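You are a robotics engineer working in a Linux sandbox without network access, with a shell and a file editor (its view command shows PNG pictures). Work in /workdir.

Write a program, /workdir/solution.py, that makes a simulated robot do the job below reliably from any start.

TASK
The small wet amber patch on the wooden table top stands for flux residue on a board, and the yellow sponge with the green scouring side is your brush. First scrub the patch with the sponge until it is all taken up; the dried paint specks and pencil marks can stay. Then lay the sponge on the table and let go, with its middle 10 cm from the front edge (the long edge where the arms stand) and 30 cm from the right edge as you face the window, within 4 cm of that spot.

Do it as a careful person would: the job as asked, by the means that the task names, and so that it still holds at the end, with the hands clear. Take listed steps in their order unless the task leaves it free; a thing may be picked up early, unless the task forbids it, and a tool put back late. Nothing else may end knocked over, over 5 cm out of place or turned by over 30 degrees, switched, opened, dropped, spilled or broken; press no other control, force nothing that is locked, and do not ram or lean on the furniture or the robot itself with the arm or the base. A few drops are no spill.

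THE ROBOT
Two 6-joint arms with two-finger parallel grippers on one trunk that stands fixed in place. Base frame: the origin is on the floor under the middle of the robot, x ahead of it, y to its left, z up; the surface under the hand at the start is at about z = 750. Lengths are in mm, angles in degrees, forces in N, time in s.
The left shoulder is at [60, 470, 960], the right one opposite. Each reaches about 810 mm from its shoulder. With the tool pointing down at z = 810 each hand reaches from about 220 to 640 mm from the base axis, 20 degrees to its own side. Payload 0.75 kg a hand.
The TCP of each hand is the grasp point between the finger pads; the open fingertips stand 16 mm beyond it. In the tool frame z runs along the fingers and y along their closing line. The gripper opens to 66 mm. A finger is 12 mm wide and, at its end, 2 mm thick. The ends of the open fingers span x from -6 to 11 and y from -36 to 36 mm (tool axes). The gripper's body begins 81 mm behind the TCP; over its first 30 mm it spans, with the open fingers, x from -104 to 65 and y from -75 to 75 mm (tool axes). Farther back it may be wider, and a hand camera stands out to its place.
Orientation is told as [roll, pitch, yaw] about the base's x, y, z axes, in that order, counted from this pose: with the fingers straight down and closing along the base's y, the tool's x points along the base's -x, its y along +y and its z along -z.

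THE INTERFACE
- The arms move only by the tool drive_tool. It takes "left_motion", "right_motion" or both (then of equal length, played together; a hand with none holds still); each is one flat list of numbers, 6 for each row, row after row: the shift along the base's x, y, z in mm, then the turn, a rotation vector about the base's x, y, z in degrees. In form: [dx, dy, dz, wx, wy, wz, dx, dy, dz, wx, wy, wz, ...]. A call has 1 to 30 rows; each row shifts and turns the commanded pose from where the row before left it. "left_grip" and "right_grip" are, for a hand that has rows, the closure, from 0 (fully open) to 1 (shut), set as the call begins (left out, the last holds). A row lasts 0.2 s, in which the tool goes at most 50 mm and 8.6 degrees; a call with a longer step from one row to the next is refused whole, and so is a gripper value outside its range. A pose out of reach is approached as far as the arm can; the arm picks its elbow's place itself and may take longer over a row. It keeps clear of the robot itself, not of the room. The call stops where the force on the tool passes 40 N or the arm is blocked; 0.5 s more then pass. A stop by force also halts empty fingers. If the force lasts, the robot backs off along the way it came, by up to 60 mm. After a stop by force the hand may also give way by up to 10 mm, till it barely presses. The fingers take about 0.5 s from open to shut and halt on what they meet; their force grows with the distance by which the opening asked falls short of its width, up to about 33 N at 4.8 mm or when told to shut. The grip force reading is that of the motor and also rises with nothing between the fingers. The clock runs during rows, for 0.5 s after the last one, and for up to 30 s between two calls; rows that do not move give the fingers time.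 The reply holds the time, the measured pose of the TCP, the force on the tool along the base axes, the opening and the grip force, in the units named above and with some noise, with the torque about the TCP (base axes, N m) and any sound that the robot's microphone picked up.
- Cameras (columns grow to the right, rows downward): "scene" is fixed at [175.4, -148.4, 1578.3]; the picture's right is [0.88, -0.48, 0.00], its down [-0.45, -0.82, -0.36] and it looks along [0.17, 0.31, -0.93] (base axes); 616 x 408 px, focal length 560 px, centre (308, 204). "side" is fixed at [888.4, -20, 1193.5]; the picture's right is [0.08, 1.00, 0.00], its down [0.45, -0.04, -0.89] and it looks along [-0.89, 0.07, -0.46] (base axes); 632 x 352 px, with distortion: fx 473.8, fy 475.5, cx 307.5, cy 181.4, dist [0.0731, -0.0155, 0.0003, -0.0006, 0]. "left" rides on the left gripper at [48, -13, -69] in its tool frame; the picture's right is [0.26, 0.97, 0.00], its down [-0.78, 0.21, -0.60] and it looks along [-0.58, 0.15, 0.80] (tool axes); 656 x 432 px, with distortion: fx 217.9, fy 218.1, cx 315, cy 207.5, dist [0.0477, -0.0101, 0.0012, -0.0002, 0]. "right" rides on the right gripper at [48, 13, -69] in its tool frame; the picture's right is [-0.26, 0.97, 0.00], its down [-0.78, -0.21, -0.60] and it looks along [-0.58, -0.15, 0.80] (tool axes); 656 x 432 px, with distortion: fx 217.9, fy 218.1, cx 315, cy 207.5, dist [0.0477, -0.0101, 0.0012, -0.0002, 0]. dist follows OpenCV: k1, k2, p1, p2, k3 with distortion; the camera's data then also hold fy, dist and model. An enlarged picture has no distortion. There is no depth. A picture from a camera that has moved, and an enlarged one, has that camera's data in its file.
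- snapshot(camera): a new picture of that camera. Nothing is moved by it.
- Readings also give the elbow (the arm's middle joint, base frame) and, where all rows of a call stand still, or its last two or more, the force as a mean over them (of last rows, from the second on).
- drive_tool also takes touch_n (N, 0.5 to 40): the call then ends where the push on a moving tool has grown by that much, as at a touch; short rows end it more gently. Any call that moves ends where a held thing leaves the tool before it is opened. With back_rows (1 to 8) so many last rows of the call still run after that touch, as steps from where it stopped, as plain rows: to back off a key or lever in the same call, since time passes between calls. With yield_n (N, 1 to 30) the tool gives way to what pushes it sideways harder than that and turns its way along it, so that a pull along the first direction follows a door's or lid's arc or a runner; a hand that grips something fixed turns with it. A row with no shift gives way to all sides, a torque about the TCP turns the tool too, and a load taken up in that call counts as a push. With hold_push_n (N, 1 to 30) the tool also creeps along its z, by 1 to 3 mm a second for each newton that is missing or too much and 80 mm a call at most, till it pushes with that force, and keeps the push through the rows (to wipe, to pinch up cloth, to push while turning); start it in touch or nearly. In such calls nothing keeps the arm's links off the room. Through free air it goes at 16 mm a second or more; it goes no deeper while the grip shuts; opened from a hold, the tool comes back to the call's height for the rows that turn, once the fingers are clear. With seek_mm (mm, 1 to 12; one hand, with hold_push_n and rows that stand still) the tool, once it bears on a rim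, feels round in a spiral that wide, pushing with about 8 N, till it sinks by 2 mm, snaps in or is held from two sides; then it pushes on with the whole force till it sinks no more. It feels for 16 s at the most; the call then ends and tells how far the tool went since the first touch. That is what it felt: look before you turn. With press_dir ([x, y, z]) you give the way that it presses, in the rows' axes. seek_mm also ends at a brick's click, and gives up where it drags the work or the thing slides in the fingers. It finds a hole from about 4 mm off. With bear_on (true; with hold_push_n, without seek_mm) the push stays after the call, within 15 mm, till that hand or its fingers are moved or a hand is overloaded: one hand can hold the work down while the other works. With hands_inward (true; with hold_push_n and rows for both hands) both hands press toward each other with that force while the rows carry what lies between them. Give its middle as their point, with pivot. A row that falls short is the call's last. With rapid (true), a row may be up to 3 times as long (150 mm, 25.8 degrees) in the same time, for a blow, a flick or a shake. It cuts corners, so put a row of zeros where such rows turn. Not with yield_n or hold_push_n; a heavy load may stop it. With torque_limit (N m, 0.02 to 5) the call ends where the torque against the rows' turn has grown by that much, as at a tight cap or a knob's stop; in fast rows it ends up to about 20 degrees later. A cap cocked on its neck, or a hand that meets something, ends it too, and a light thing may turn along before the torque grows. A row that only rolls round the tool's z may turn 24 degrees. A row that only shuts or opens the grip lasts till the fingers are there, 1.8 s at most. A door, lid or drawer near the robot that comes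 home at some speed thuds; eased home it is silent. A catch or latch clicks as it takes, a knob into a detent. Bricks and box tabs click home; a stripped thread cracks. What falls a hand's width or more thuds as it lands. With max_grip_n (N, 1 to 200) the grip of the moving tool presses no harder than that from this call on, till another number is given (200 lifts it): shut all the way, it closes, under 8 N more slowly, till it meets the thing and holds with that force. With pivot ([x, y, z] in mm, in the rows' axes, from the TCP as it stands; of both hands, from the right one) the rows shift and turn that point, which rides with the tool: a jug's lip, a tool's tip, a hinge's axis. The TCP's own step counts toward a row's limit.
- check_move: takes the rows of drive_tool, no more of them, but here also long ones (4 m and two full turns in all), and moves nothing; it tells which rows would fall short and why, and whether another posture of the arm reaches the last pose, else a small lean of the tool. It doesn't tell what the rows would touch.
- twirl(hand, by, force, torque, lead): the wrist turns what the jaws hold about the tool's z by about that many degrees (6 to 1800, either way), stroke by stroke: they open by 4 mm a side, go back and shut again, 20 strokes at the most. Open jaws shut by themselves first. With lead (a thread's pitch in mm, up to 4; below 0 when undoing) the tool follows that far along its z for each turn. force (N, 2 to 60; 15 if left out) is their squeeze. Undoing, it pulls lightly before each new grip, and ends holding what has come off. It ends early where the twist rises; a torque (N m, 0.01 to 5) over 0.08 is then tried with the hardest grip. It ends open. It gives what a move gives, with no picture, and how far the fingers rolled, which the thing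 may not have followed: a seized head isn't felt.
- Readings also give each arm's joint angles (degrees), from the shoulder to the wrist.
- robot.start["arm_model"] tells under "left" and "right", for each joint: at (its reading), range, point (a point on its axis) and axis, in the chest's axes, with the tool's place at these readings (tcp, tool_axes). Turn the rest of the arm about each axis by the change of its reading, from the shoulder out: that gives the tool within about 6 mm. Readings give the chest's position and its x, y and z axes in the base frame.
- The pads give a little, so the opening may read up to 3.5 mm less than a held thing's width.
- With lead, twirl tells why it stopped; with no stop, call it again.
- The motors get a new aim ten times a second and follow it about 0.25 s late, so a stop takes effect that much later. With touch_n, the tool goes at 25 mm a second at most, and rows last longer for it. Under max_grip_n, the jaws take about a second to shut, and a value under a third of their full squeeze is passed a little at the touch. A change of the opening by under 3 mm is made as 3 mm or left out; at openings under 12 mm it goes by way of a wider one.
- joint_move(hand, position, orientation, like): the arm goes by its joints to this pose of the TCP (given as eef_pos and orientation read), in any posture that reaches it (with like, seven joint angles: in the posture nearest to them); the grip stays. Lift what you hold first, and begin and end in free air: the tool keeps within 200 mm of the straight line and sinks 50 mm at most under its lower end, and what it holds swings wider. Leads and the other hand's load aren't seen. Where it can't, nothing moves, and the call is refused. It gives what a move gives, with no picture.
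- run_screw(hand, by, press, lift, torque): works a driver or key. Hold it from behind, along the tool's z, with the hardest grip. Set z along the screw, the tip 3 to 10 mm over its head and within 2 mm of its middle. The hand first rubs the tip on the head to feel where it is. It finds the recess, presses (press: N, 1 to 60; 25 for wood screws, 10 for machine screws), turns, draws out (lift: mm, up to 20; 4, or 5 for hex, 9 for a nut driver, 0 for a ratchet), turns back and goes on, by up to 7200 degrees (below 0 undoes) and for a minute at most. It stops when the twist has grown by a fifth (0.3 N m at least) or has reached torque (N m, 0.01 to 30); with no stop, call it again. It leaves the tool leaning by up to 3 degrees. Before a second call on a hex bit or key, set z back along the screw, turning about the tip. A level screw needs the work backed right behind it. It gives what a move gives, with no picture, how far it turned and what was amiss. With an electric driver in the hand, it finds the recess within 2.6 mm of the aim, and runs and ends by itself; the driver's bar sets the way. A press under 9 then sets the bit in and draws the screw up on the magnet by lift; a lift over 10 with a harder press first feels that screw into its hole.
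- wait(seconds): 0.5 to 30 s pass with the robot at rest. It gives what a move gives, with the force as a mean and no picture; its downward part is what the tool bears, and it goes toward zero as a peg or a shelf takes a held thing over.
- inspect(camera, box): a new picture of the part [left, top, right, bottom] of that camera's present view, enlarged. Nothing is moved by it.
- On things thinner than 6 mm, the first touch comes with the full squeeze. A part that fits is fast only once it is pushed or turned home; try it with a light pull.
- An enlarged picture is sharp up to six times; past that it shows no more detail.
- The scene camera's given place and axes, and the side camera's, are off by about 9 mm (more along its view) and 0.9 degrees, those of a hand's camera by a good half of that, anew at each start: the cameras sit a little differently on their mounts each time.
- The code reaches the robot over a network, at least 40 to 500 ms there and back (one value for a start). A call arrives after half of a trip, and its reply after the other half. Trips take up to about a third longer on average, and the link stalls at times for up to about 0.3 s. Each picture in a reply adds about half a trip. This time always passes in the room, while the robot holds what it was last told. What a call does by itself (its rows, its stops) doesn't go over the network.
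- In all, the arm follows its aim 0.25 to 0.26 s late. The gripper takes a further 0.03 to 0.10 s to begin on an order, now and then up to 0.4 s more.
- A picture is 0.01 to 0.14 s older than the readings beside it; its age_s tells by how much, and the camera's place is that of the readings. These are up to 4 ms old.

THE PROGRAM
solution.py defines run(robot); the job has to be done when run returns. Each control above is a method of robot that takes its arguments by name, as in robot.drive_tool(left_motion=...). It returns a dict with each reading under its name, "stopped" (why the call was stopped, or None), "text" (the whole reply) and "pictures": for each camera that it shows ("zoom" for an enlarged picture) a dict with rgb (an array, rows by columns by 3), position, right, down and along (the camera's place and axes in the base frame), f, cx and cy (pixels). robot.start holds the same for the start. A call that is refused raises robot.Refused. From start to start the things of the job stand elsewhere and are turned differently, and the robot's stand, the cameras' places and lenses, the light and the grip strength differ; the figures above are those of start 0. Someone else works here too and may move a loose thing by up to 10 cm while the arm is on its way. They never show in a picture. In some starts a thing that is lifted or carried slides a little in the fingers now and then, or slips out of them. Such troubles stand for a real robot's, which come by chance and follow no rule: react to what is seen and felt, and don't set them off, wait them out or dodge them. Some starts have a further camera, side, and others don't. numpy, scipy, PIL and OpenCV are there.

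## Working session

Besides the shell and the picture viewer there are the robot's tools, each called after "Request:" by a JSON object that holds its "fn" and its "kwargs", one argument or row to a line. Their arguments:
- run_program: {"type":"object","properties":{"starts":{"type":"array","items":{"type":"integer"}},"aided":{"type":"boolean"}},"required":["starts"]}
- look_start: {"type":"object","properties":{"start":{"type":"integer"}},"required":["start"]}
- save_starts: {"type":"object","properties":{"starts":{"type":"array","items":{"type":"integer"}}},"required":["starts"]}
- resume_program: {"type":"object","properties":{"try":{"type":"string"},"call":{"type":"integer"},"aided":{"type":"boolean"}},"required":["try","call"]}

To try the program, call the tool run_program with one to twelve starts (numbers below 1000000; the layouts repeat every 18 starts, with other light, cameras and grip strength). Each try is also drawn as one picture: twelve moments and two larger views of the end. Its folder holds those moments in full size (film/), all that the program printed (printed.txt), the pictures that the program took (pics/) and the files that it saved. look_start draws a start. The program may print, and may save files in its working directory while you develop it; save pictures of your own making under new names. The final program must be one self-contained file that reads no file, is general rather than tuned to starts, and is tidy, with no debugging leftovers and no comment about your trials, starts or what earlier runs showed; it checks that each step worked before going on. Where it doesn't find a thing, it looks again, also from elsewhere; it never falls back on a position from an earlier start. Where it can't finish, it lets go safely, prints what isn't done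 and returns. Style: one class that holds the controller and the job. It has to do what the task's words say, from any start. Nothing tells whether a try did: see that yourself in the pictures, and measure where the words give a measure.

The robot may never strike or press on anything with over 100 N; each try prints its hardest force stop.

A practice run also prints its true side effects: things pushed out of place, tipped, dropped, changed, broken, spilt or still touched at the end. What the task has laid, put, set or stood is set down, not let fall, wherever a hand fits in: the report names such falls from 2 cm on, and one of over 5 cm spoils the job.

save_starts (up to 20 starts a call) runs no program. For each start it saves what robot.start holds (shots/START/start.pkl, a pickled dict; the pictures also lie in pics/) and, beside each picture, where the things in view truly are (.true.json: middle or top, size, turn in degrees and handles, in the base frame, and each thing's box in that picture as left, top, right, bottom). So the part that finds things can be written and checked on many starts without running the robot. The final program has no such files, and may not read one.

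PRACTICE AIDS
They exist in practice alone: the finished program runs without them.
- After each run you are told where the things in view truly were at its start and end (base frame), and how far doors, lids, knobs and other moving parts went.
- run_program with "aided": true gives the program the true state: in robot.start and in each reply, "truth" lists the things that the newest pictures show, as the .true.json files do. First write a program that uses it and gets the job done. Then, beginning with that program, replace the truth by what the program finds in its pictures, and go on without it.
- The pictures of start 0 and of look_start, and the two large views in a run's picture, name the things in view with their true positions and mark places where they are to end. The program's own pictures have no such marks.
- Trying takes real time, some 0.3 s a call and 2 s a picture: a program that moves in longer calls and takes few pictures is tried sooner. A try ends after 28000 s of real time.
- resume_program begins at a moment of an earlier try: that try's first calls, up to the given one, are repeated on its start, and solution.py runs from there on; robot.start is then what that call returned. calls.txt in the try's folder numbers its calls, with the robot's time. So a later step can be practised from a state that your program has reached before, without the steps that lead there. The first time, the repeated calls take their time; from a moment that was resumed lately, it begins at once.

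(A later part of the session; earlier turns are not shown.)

```bash
cd /workdir; ls; cat core.py
```

```text
core.py
dev1.py
dev2.py
dev3.py
devcommon.py
fing.py
geo.py
kin.py
mont.py
off.py
pics
runs
sheet.py
shots
solution.py
start0
v
"""Scrub the amber patch off the table with the sponge, then lay the sponge on its spot.

Lengths are in mm, angles in degrees, forces in N, all in the robot's base frame.
"""
import cv2
import numpy as np
from scipy.optimize import least_squares
from scipy.spatial.transform import Rotation as Rot

TABLE_Z = 750.0
LENGTH, WIDTH, HEIGHT = 90.0, 60.0, 32.0    # the sponge

SIDE = {"left": 1, "right": -1}
TOOL_DOWN = np.diag([-1.0, 1.0, -1.0])      # the tool's axes at orientation zero
REACH = 578.0                               # from the shoulder, with the fingers straight down
HOVER_Z, PARK_Z = 900.0, 1000.0
GRIP_ABOVE = 9.0                            # of the TCP over the sponge's middle
CARRY_LIFT = 30.0
GRIP_N, SCRUB_N = 12.0, 5.0


class SpongeJob:
    def __init__(self, robot):
        self.robot = robot
        self.state = robot.start
        self.mount_error = {}       # hand -> where its camera truly sits, against the given place
        self.tilt = {hand: np.zeros(3) for hand in SIDE}    # what a level hand reads, in the arm's plane
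        self.holder = None
        self.touch_z = None         # TCP height at which the held sponge meets the table
        self.sponge = None
        self.patch = None

    # ---------------------------------------------------------------- moving

    def pose(self, hand):
        return (np.array(self.state[hand + "_eef_pos"], float),
                Rot.from_euler("xyz", self.state[hand + "_orientation"], degrees=True))

    @staticmethod
    def turned(yaw):
        return Rot.from_euler("z", yaw, degrees=True)

    @staticmethod
    def yaw_of(attitude):
        return attitude.as_euler("xyz", degrees=True)[2]

    @staticmethod
    def from_shoulder(hand, place):
        return np.asarray(place[:2], float) - [60.0, 470.0 * SIDE[hand]]

    def reaches(self, hand, place, margin=0.0):
        return np.linalg.norm(self.from_shoulder(hand, place)) + margin <= REACH

    def bearing(self, hand, place):
        x, y = self.from_shoulder(hand, place)
        return np.degrees(np.arctan2(y, x))

    def level(self, hand, place, yaw=0.0):
        """The orientation reading at which the fingers truly point straight down there."""
        tilt = self.turned(self.bearing(hand, place)).apply(self.tilt[hand])
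        return Rot.from_rotvec(tilt) * self.turned(yaw)

    def drive(self, hand, rows, grip=None, **options):
        """One call; true if it ran to its end."""
        options[hand + "_motion"] = [float(v) for v in np.ravel(rows)]
        if grip is not None:
            options[hand + "_grip"] = grip
        self.state = self.robot.drive_tool(**options)
        return not self.state["stopped"]

    def shift(self, hand, step, turn=(0, 0, 0), pace=30.0):
        count = int(np.clip(np.ceil(max(np.linalg.norm(step) / pace, np.linalg.norm(turn) / 7.0)), 1, 28))
        return self.drive(hand, [np.r_[step, turn] / count] * count + [np.zeros(6)] * 2)

    def move(self, hand, place, attitude, within=5.0, tries=3, pace=30.0):
        """Go by what is still missing, as the joints' friction eats part of each step."""
        for _ in range(tries):
            here, now = self.pose(hand)
            step, turn = place - here, (attitude * now.inv()).as_rotvec(degrees=True)
            if np.linalg.norm(step * [1, 1, 0.5]) < within and np.linalg.norm(turn) < 1.0 + within / 2:
                break
            if not self.shift(hand, step, turn, pace):
                return False
        return True

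    def rise(self, hand, z):
        here, attitude = self.pose(hand)
        if here[2] < z - 15:
            self.move(hand, np.r_[here[:2], z], attitude, within=8.0, tries=2)

    def park(self, hand):
        self.rise(hand, HOVER_Z - 30)
        self.move(hand, np.array([300.0, 400.0 * SIDE[hand], PARK_Z]), self.turned(0), within=25.0, tries=2, pace=40.0)

    def hover(self, hand, place, attitude):
        """Bring the empty hand over the table, with the other one out of its way."""
        for other in SIDE:
            if other != hand:
                self.park(other)
        self.rise(hand, HOVER_Z - 30)
        return self.move(hand, place, attitude, within=8.0, tries=2, pace=40.0)

    def is_clear(self, hand, place, attitude):
        """Whether the arm can come straight down to this pose."""
        here, now = self.pose(hand)
        turn = (attitude * now.inv()).as_rotvec(degrees=True)
        rows = np.r_[place[:2] - here[:2], 0.0, turn, 0.0, 0.0, place[2] - here[2], 0.0, 0.0, 0.0]
        return "every row is in reach" in self.robot.check_move(**{hand + "_motion": rows.tolist()})["text"]

    # ---------------------------------------------------------------- camera geometry

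    def look(self, camera, box=None):
        if box is None:
            view = dict(self.robot.snapshot(camera=camera)["pictures"][camera])
        else:
            view = dict(self.robot.inspect(camera=camera, box=box)["pictures"]["zoom"])
        view["axes"] = np.array([view["right"], view["down"], view["along"]], float)
        view["position"] = np.array(view["position"], float)
        if camera in SIDE:
            if camera not in self.mount_error and self.holder != camera:
                self.find_fingertips(camera, view)
            view["position"] += self.pose(camera)[1].apply(TOOL_DOWN @ self.mount_error.get(camera, np.zeros(3)))
        return view

    @staticmethod
    def lens(view):
        matrix = np.array([[view["f"], 0, view["cx"]], [0, view.get("fy", view["f"]), view["cy"]], [0, 0, 1.0]])
        return matrix, np.array(view.get("dist", np.zeros(5)), float)

    def slopes(self, view, pixels):
        return cv2.undistortPoints(np.array(pixels, float).reshape(-1, 1, 2), *self.lens(view)).reshape(-1, 2)

    def on_level(self, view, pixels, z):
        slopes = self.slopes(view, pixels)
        rays = np.c_[slopes, np.ones(len(slopes))] @ view["axes"]
        return view["position"] + rays * ((z - view["position"][2]) / np.minimum(rays[:, 2:], -1e-3))

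    def project(self, view, points):
        seen = (np.reshape(points, (-1, 3)) - view["position"]) @ view["axes"].T
        x, y = seen[:, :2].T / np.maximum(seen[:, 2], 1e-3)
        matrix, (k1, k2, p1, p2, k3) = self.lens(view)
        r2 = np.minimum(x * x + y * y, 4.0)
        gain = 1 + r2 * (k1 + r2 * (k2 + r2 * k3))
        bent = np.c_[x * gain + 2 * p1 * x * y + p2 * (r2 + 2 * x * x),
                     y * gain + p1 * (r2 + 2 * y * y) + 2 * p2 * x * y]
        return np.clip(bent * matrix.diagonal()[:2] + matrix[:2, 2], -1e4, 1e4)

    def plan(self, view, low, high, cell):
        """The table top from above (rows along x, columns along y), and each cell's x and y."""
        cells = np.stack(np.meshgrid(np.arange(low[0], high[0], cell), np.arange(low[1], high[1], cell),
                                     indexing="ij"), axis=-1)
        points = np.c_[cells.reshape(-1, 2), np.full(cells.size // 2, TABLE_Z)]
        pixels = self.project(view, points).reshape(cells.shape).astype(np.float32)
        return cv2.remap(view["rgb"], pixels, None, cv2.INTER_LINEAR), cells

    @staticmethod
    def outline(field):
        """The rim of the largest area where the field is positive, to a third of a pixel."""
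        fine = cv2.resize(field.astype(np.float32), None, fx=3, fy=3, interpolation=cv2.INTER_CUBIC)
        mask = cv2.morphologyEx((fine > 0).astype(np.uint8), cv2.MORPH_OPEN, np.ones((5, 5), np.uint8))
        found = cv2.findContours(mask, cv2.RETR_EXTERNAL, cv2.CHAIN_APPROX_NONE)[0]
        if not found:
            return np.zeros((0, 2))
        return (max(found, key=cv2.contourArea)[:, 0] + 0.5) / 3 - 0.5

    @staticmethod
    def off_silhouette(view, solid, slopes):
        """By how many pixels the sight lines miss the silhouette of a convex solid."""
        seen = (solid - view["position"]) @ view["axes"].T
        flat = seen[:, :2] / np.maximum(seen[:, 2:], 1.0)
        hull = flat[cv2.convexHull((flat * 1000).astype(np.float32), returnPoints=False)[:, 0]]
        edges = np.roll(hull, -1, axis=0) - hull
        normals = edges[:, ::-1] * [1, -1] / (np.linalg.norm(edges, axis=1)[:, None] + 1e-12)
        return (slopes @ normals.T - (hull * normals).sum(1)).max(1) * view["f"]

    def find_fingertips(self, hand, view):
        """Learn where the hand's camera sits from the open fingertips against the table."""
        place, attitude = self.pose(hand)
        tool = attitude.as_matrix() @ TOOL_DOWN
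        local = dict(view, position=(view["position"] - place) @ tool, axes=view["axes"] @ tool)
        light = cv2.GaussianBlur(view["rgb"].max(2).astype(np.float32), (0, 0), 0.7)
        fingers = []
        for side in (-1, 1):
            solid = np.array([[x, side * y, 16.0] for x in (-1.4, 8.3) for y in (33.0, 34.3)]
                             + [[x, side * y, -14.0] for x in (-7.4, 14.8) for y in (33.0, 46.3)])
            left, top = self.project(local, [3.0, side * 33.0, 16.0])[0].astype(int) - 50
            window = light[top:top + 100, left:left + 100]
            rim = self.outline(np.percentile(window, [4, 60]).mean() - window)
            if len(rim) < 50:
                return
            tip = rim[np.argmax(rim @ [-0.6 * side, -0.8])]
            rim = rim[np.linalg.norm(rim - tip, axis=1) < 28][::4]
            fingers.append((solid, self.slopes(view, rim + [left, top])))

        def misfit(error):
            return np.concatenate([self.off_silhouette(local, solid - error, slopes) for solid, slopes in fingers])

        fit = least_squares(misfit, np.zeros(3), loss="soft_l1")
        print('  fingertips',hand,fit.x.round(1),np.sqrt(np.mean(fit.fun ** 2)).round(2)) #DEV
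        if np.sqrt(np.mean(fit.fun ** 2)) < 0.7 and np.abs(fit.x).max() < 20:
            self.mount_error[hand] = fit.x

    # ---------------------------------------------------------------- seeing the sponge

    @staticmethod
    def scouring_pad():
        """Points round the green pad, from the sponge's middle."""
        radius, points = 7.0, []
        for quarter, corner in enumerate([(1, 1), (-1, 1), (-1, -1), (1, -1)]):
            for angle in np.radians(90 * quarter + np.linspace(0, 90, 6)):
                xy = corner * (np.array([LENGTH, WIDTH]) / 2 - radius) + radius * np.array([np.cos(angle), np.sin(angle)])
                points += [[*xy, HEIGHT / 2 - 1], [*xy, HEIGHT / 2 - 6]]
        return np.array(points)

    def sight_sponge(self, view):
        """The pad's rough middle and yaw and the sight lines to its free rim, or None."""
        red, green, blue = cv2.split(cv2.GaussianBlur(view["rgb"].astype(np.float32), (0, 0), 0.8))
        mask = ((green > 1.2 * red + 4) & (green > 1.05 * blue + 2)).astype(np.uint8)
        mask = cv2.morphologyEx(mask, cv2.MORPH_OPEN, np.ones((5, 5), np.uint8))
        _, labels, stats, _ = cv2.connectedComponentsWithStats(mask)
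        for label in 1 + np.argsort(-stats[1:, cv2.CC_STAT_AREA])[:4]:
            blob = labels == label
            level = 0.2 * np.median((green - red)[blob])
            near = cv2.dilate(blob.astype(np.uint8), np.ones((7, 7), np.uint8)) > 0
            rim = self.outline(np.where(near, green - red - level, -level))
            if len(rim) < 100:
                continue
            top = self.on_level(view, rim, TABLE_Z + HEIGHT)[:, :2].astype(np.float32)
            middle, size, angle = cv2.minAreaRect(top)
            if not (0.3 < cv2.contourArea(top) / (LENGTH * WIDTH) < 2.2 and 150 < middle[0] < 700):
                continue
            rows, columns = red.shape
            u, v = np.round(rim).astype(int).clip(0, [columns - 1, rows - 1]).T
            beside = cv2.dilate(red, np.ones((7, 7), np.uint8))[v, u]
            free = (u > 2) & (u < columns - 3) & (v > 2) & (v < rows - 3) & (beside > 0.45 * np.percentile(beside, 75))
            if free.mean() > 0.4:
                rim = rim[free]
                return (np.r_[middle, TABLE_Z + HEIGHT / 2], angle + 90 * (size[0] < size[1]),
                        self.slopes(view, rim[::max(1, len(rim) // 200)]))
        return None

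    def measure_sponge(self, hand):
        """The lying sponge's middle and orientation in this hand's readings, or None."""
        view = self.look(hand)
        sighting = self.sight_sponge(view)
        if sighting is None:
            return None
        middle, yaw, slopes = sighting
        now, pad = self.yaw_of(self.pose(hand)[1]), self.scouring_pad()
        start = self.level(hand, middle, now + (yaw - now + 90) % 180 - 90)

        def placed(x):
            return middle + x[:3], Rot.from_rotvec(x[3:], degrees=True) * start

        def misfit(x):
            place, attitude = placed(x)
            return np.r_[self.off_silhouette(view, attitude.apply(pad) + place, slopes), x[2] / 15, x[3:5] / 5]

        fit = least_squares(misfit, np.zeros(6), loss="soft_l1")
        p,R=self.pose(hand); f=placed(fit.x); print('  ',hand,self.state['clock'],'sponge',f[0].round(1),f[1].as_euler('xyz',degrees=True).round(1),'rms',np.sqrt(np.mean(fit.fun ** 2)).round(2),'in hand',R.inv().apply(f[0]-p).round(1),(R.inv()*f[1]).as_euler('xyz',degrees=True).round(1)) #DEV
        if np.sqrt(np.mean(fit.fun ** 2)) > 1.2:
            return None
        return placed(fit.x)

    def find_sponge(self):
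        for hand in SIDE:
            self.park(hand)
        sighting = self.sight_sponge(self.look("scene"))
        if sighting is None:
            raise RuntimeError("the sponge is nowhere to be seen")
        self.sponge = sighting[0]

    # ---------------------------------------------------------------- handling the sponge

    def holds(self):
        """Whether the sponge is still between the fingers; if it is not, they open and rise."""
        hand = self.holder
        if hand and not 9.0 < self.state[hand + "_gripper_width"] < 50.0:
            print("The sponge is out of the fingers; looking for it again.")
            self.holder = self.sponge = None
            self.rise(hand, TABLE_Z + 90)
            self.drive(hand, np.zeros((3, 6)), grip=0.0)
        return self.holder is not None

    def pick(self, hand):
        self.hover(hand, np.r_[self.sponge[:2], HOVER_Z], self.turned(0))
        seen = self.measure_sponge(hand)
        self.sponge = seen and seen[0]
        if seen is None or not self.reaches(hand, self.sponge, -12.0):
            return
        place, attitude = seen
        yaw = (self.yaw_of(attitude) + 90 + 10 * SIDE[hand]) % 180 - 90 - 10 * SIDE[hand]
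        attitude = self.level(hand, place, yaw)
        if not self.is_clear(hand, place + [-20.0, 0.0, GRIP_ABOVE], self.turned(yaw)):
            self.draw_out(hand, place)
            return
        if not self.straddle(hand, place, attitude):
            self.rise(hand, HOVER_Z - 30)
            return
        self.drive(hand, np.zeros((6, 6)), grip=1.0, max_grip_n=GRIP_N)
        self.drive(hand, np.zeros((10, 6)))
        self.holder = hand
        self.touch_z = self.pose(hand)[0][2]
        st(self,hand,'gripped') #DEV
        if self.holds():
            self.lift(hand)

    def draw_out(self, hand, place):
        """Slide a sponge that lies too near the robot's body away from it, by its top."""
        attitude = self.level(hand, place)
        self.drive(hand, np.zeros((3, 6)), grip=0.6)
        self.move(hand, place + [0, 0, 50], attitude, within=3.0)
        self.move(hand, place + [0, 0, 25], attitude, within=3.0, tries=2, pace=8.0)
        st(self,hand,'on top'); self.look(hand) #DEV
        self.shift(hand, [60.0, 0.0, 0.0], pace=8.0)
        st(self,hand,'drawn'); self.look(hand) #DEV
        self.sponge = np.r_[self.pose(hand)[0][:2], place[2]]
        self.rise(hand, HOVER_Z - 30)
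        self.drive(hand, np.zeros((3, 6)), grip=0.0)

    def straddle(self, hand, place, attitude):
        """Lower the open fingers past the sponge's long sides, steering by the hand's camera."""
        for above, within in ((80.0, 3.0), (44.0, 1.2), (26.0, 2.5), (GRIP_ABOVE, 3.0)):
            for _ in range(5):
                if not self.move(hand, place + [0, 0, above], attitude, within, 6 if above > 40 else 3, 15.0):
                    return False
                seen = self.measure_sponge(hand)
                if seen is None:
                    return False
                if above < 40 and np.linalg.norm(seen[0] - place) > 7.0:
                    return False
                place = self.sponge = seen[0]
                if above > 40:
                    attitude = seen[1]
                    self.learn_tilt(hand, place, attitude)
                here, now = self.pose(hand)
                off = attitude.inv().apply(here - place) - [0, 0, above]
                if (abs(off[1]) < within + 0.4 and abs(off[0]) < 6.0 and abs(off[2]) < 2 * within + 2.0
                        and (attitude * now.inv()).magnitude() < np.radians(3.0)):
                    break
                if np.linalg.norm(off[:2]) > 15.0:
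                    return False
            else:
                return False
        return self.mount_error.get(hand) is not None

    def learn_tilt(self, hand, place, attitude):
        tilt = (attitude * self.turned(-self.yaw_of(attitude))).as_rotvec()
        self.tilt[hand] = self.turned(-self.bearing(hand, place)).apply(tilt)

    def lift(self, hand):
        here, attitude = self.pose(hand)
        self.move(hand, np.r_[here[:2], self.touch_z + CARRY_LIFT], self.level(hand, here, self.yaw_of(attitude)), 3.0)
        return self.holds()

    def carry(self, hand, spot, yaw=0.0):
        there = self.move(hand, np.r_[spot[:2], self.touch_z + CARRY_LIFT], self.level(hand, spot, yaw), 4.0, pace=20.0)
        st(self,hand,'carried') #DEV
        return self.holds() and there

    def touch_down(self, hand, spot, yaw, push):
        if not self.carry(hand, spot, yaw):
            return False
        self.move(hand, np.r_[spot[:2], self.touch_z + 6.0], self.level(hand, spot, yaw), 3.0, pace=10.0)
        down = self.holds() and self.drive(hand, np.zeros((10, 6)), hold_push_n=push)
        st(self,hand,'down') #DEV
        return self.holds() and down

    def lay(self, spot):
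        hand = self.holder
        if not self.touch_down(hand, spot, 0.0, 2.0):
            return
        self.let_go(hand)

    def let_go(self, hand):
        """Take up the joints' slack upward before opening, so that the fingers rise straight."""
        rest = self.pose(hand)[0]
        for _ in range(8):
            here, now = self.pose(hand)
            if here[2] > rest[2] + 1.0:
                break
            self.shift(hand, np.r_[rest[:2] - here[:2], 4.0], (self.level(hand, rest, self.yaw_of(now)) * now.inv()).as_rotvec(degrees=True))
        st(self,hand,'slack') #DEV
        self.drive(hand, np.zeros((6, 6)), grip=0.0)
        self.holder = None
        self.sponge = np.r_[rest[:2], TABLE_Z + HEIGHT / 2]
        for _ in range(8):
            seen = self.measure_sponge(hand)
            here, now = self.pose(hand)
            if here[2] > rest[2] + 35.0:
                break
            across = np.zeros(3) if seen is None else now.apply(now.inv().apply(seen[0] - here) * [0, 1, 0])
            self.shift(hand, np.r_[np.clip(across[:2], -4, 4), 10.0])
        self.rise(hand, HOVER_Z - 30)

    def fetch(self, target):
        """Get the sponge into a hand that reaches the target, passing it over the table if need be."""
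        for _ in range(10):
            if self.holds():
                if self.reaches(self.holder, target):
                    return self.holder
                self.lay(self.middle_spot)
                continue
            if self.sponge is None:
                self.find_sponge()
            hands = sorted(SIDE, key=lambda hand: np.linalg.norm(self.from_shoulder(hand, self.sponge)))
            both = [hand for hand in hands if self.reaches(hand, self.sponge) and self.reaches(hand, target)]
            self.pick((both or hands)[0])
        raise RuntimeError("the sponge could not be taken")

    def scrub(self, hand, spot):
        if not self.touch_down(hand, spot, 0.0, SCRUB_N):
            return
        stroke = [[0, 15, 0, 0, 0, 0]] * 3 + [[0, -15, 0, 0, 0, 0]] * 6 + [[0, 15, 0, 0, 0, 0]] * 3
        for lane in (0.0, -15.0, 15.0):
            step = np.r_[spot[:2] + [lane, 0.0] - self.pose(hand)[0][:2], 0, 0, 0, 0]
            done = self.drive(hand, [step.clip(-30, 30) * [1, 0, 0, 0, 0, 0]] + stroke * 2, hold_push_n=SCRUB_N)
            st(self,hand,'scrubbed') #DEV
            if not (self.holds() and done):
                break
        if self.holds():
            self.lift(hand)
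```

```bash
cd /workdir; cat devcommon.py; echo ------; cat dev3.py; echo ------; cat geo.py; echo -----; cat kin.py; echo -----; cat mont.py; echo ----; cat off.py; echo ----; cat sheet.py; ls runs
```

```text
np.set_printoptions(suppress=True,linewidth=200)
def truth(j):
    o=j.robot.snapshot(camera='scene')
    t=[t for t in o.get('truth',[]) if t['name']=='sponge']
    if t: print('   TRUE',t[0]['centre'],t[0].get('corners'),t[0].get('top_z'))
def st(j,h,tag):
    s=j.state; print(tag,s['clock'],s[h+'_eef_pos'],s[h+'_orientation'],'F',s[h+'_ft_force'],'w',s[h+'_gripper_width'],s[h+'_grip_force'],s['stopped'])
def rep(j,h,tag,f):
    p,R=j.pose(h); print(tag,'sponge',f[0].round(1),f[1].as_euler('xyz',degrees=True).round(1),'rms',round(f[2],2),'free',round(f[4],2),'in hand',R.inv().apply(f[0]-p).round(1),(R.inv()*f[1]).as_euler('xyz',degrees=True).round(1))
------

def run(robot):
    j=SpongeJob(robot)
    w=[t for t in robot.start['truth'] if t['name']=='shape worksheet'][0]['centre']
    off=np.array(w[:2])-[625,-100]
    patch=off+[417,146]; goal=off+[340,-20]
    j.middle_spot=np.array([max(goal[0],300),-15.])
    h=j.fetch(patch)
    for k in range(4):
        h=j.fetch(patch)
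        if j.carry(h,patch+[15,-90]): j.look(h)
        else: continue
        j.scrub(h,patch)
        if j.holds() and j.carry(h,patch+[-20,150]):
            j.look(h)
            v=j.look('scene'); u=j.project(v,np.r_[patch,750])[0]
            j.look('scene',[int(u[0]-75),int(u[1]-50),int(u[0]+75),int(u[1]+50)])
            break
    for k in range(4):
        h=j.fetch(goal); j.lay(goal)
        if j.holder is None and j.sponge is not None: break
    h='right'
    print('SURVEY',goal)
    j.hover(h,np.r_[goal,860],j.turned(0)); f=j.measure_sponge(h); j.learn_tilt(h,*f); c=f[0]; print('tilt',{k:np.degrees(v).round(1) for k,v in j.tilt.items()})
    for d,yaw,z in (((10,-150),0,950),((60,-140),180,950),((60,-30),180,900))+((((150,-50),180,830),((170,-50),180,800)) if goal[0]<300 else ()):
        p=np.r_[c[:2]+d,z]
        if yaw==180 and abs(j.yaw_of(j.pose(h)[1]))<30: j.move(h,p,j.turned(90),20,1)
        j.move(h,p,j.level(h,p,yaw)); st(j,h,'view'); j.look(h)
    j.rise(h,930); j.move(h,j.pose(h)[0],j.turned(90),20,1); j.park(h); j.look('scene')
    if goal[0]<260:
        h='left'
        for p in ([230,720,1000],[230,760,900]):
            j.move(h,np.array(p,float),j.level(h,p,0)); st(j,h,'view'); j.look(h)
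------
import numpy as np,cv2
def rays(p,uv):
    uv=np.asarray(uv,float).reshape(-1,2)
    K=np.array([[p['f'],0,p['cx']],[0,p.get('fy',p['f']),p['cy']],[0,0,1]])
    d=np.asarray(p.get('dist',np.zeros(5)),float)
    n=cv2.undistortPoints(uv.reshape(-1,1,2),K,d).reshape(-1,2)
    R=np.array([p['right'],p['down'],p['along']],float)
    return np.c_[n,np.ones(len(n))]@R
def onz(p,uv,z):
    r=rays(p,uv); o=np.asarray(p['position'],float)
    return o+r*((z-o[2])/r[:,2])[:,None]
def proj(p,X):
    X=np.asarray(X,float).reshape(-1,3)
    R=np.array([p['right'],p['down'],p['along']],float)
    c=(X-np.asarray(p['position'],float))@R.T
    x=c[:,0]/c[:,2];y=c[:,1]/c[:,2]
    k1,k2,p1,p2,k3=p.get('dist',np.zeros(5))
    r2=x*x+y*y; g=1+k1*r2+k2*r2*r2+k3*r2**3
    xd=x*g+2*p1*x*y+p2*(r2+2*x*x); yd=y*g+p1*(r2+2*y*y)+2*p2*x*y
    uv=np.c_[p['f']*xd+p['cx'],p.get('fy',p['f'])*yd+p['cy']]
    uv[(c[:,2]<=1)|(r2>4)]=-1e4
    return uv
def ortho(p,z=750,x0=100,x1=700,y0=-520,y1=400,s=1.5):
    xs=np.arange(x1,x0,-s);ys=np.arange(y1,y0,-s)
    X,Y=np.meshgrid(xs,ys,indexing='ij')
    uv=proj(p,np.c_[X.ravel(),Y.ravel(),np.full(X.size,z)]).astype(np.float32).reshape(X.shape+(2,))
    return cv2.remap(p['rgb'],uv[...,0],uv[...,1],cv2.INTER_LINEAR)
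-----
import numpy as np
from scipy.spatial.transform import Rotation as Rot
def fk(m,q):
    R=Rot.identity(); t=np.zeros(3); P=[];A=[]
    for at,p,a,v in zip(m['at'],m['point'],m['axis'],q):
        if not np.any(a): continue
        p=R.apply(p)+t; a=R.apply(a); P.append(p);A.append(a)
        S=Rot.from_rotvec(a*np.radians(v-at)); R=S*R; t=S.apply(t-p)+p
    tcp=R.apply(m['tcp'])+t
    J=np.array([np.r_[np.cross(a,tcp-p)*np.pi/180,a] for p,a in zip(P,A)]).T
    return tcp,J
-----
import pickle,json,cv2,numpy as np,os,sys
def load(s): return pickle.load(open(f'shots/{s}/start.pkl','rb'))
if __name__=='__main__':
    for s in range(18):
        d=load(s); p=d['pictures']
        f=f'shots/{s}/pics/000_scene.true.json'
        print(s,list(p),d['left_eef_pos'],d['right_eef_pos'],p['scene']['position'],p['scene']['along'],p['scene']['f'],p['scene']['rgb'].shape,d['chest position'])
        if os.path.exists(f):
            t={}
            for c in p:
                for x in json.load(open(f'shots/{s}/pics/000_{c}.true.json'))['things']: t[x['name']]=x
            for n in ['sponge','painting table']:
                if n in t: print('    ',{k:v for k,v in t[n].items() if k!='box'})
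            print('    ',[(n,x.get('centre')) for n,x in t.items() if n not in('sponge','painting table')])
    for k in range(3):
        ims=[]
        for s in range(6*k,6*k+6):
            im=cv2.resize(load(s)['pictures']['scene']['rgb'],(616,408))[:,:,::-1].copy()
            cv2.putText(im,str(s),(10,30),0,1,(0,0,255),2); ims.append(im)
        cv2.imwrite(f'v/scene{k}.png',np.vstack([np.hstack(ims[:3]),np.hstack(ims[3:])]))
----
OFF={0:(0,0),1:(0,0),2:(0,-50),3:(0,-50),4:(0,-50),5:(-50,0),6:(-50,-100),7:(-100,0),8:(-50,0),9:(0,0),10:(0,-100),11:(-50,-50),12:(-50,-100),13:(0,-100),14:(-50,-50),15:(-50,-50),16:(-100,0),17:(-50,-50)}
----
import cv2,numpy as np,sys,glob
def sheet(fs,cols=3,w=560,out='/workdir/v/a.png'):
    h=int(w*0.66); ims=[]
    for f in fs:
        im=cv2.resize(cv2.imread(f),(w,h),interpolation=cv2.INTER_AREA); cv2.putText(im,'/'.join(f.split('/')[-3::2]),(4,h-6),0,.5,(0,0,255),1); ims.append(im)
    while len(ims)%cols: ims.append(ims[0]*0)
    cv2.imwrite(out,np.vstack([np.hstack(ims[i:i+cols]) for i in range(0,len(ims),cols)]))
if __name__=='__main__': sheet(sys.argv[3:],int(sys.argv[1]),int(sys.argv[2]))
002_start7
003_start2
004_start2
005_start8
006_start8
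007_start10
007_start16
007_start7
```

```bash
cd /workdir; ls runs/007_start7/pics | grep png | tr '\n' ' '; echo; ls runs/007_start16/pics | grep png | tr '\n' ' '; python3 sheet.py 3 600 runs/007_start7/pics/{069_zoom,099_right,102_right,106_right,108_right,111_right,113_right,119_scene,121_left,123_left}.png runs/007_start16/pics/125_zoom.png
```

```text
000_left.png 000_right.png 000_scene.png 000_side.png 003_scene.png 005_left.png 012_left.png 015_left.png 021_left.png 026_left.png 028_left.png 033_left.png 036_left.png 038_left.png 047_left.png 067_left.png 068_scene.png 069_zoom.png 080_left.png 083_left.png 085_left.png 087_left.png 089_left.png 091_left.png 094_left.png 099_right.png 102_right.png 106_right.png 108_right.png 111_right.png 113_right.png 119_scene.png 121_left.png 123_left.png 
000_left.png 000_right.png 000_scene.png 000_side.png 004_scene.png 006_right.png 011_right.png 013_right.png 021_right.png 024_right.png 027_right.png 048_right.png 050_right.png 052_right.png 055_right.png 057_right.png 059_right.png 065_left.png 069_left.png 073_left.png 074_left.png 075_left.png 076_left.png 077_left.png 082_left.png 087_left.png 088_left.png 090_left.png 094_left.png 097_left.png 106_left.png 123_left.png 124_scene.png 125_zoom.png 139_left.png 141_left.png 143_left.png 145_left.png 148_left.png 150_left.png 155_right.png 158_right.png 162_right.png 164_right.png 166_right.png 168_right.png 174_scene.png 177_left.png 180_left.png 
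```

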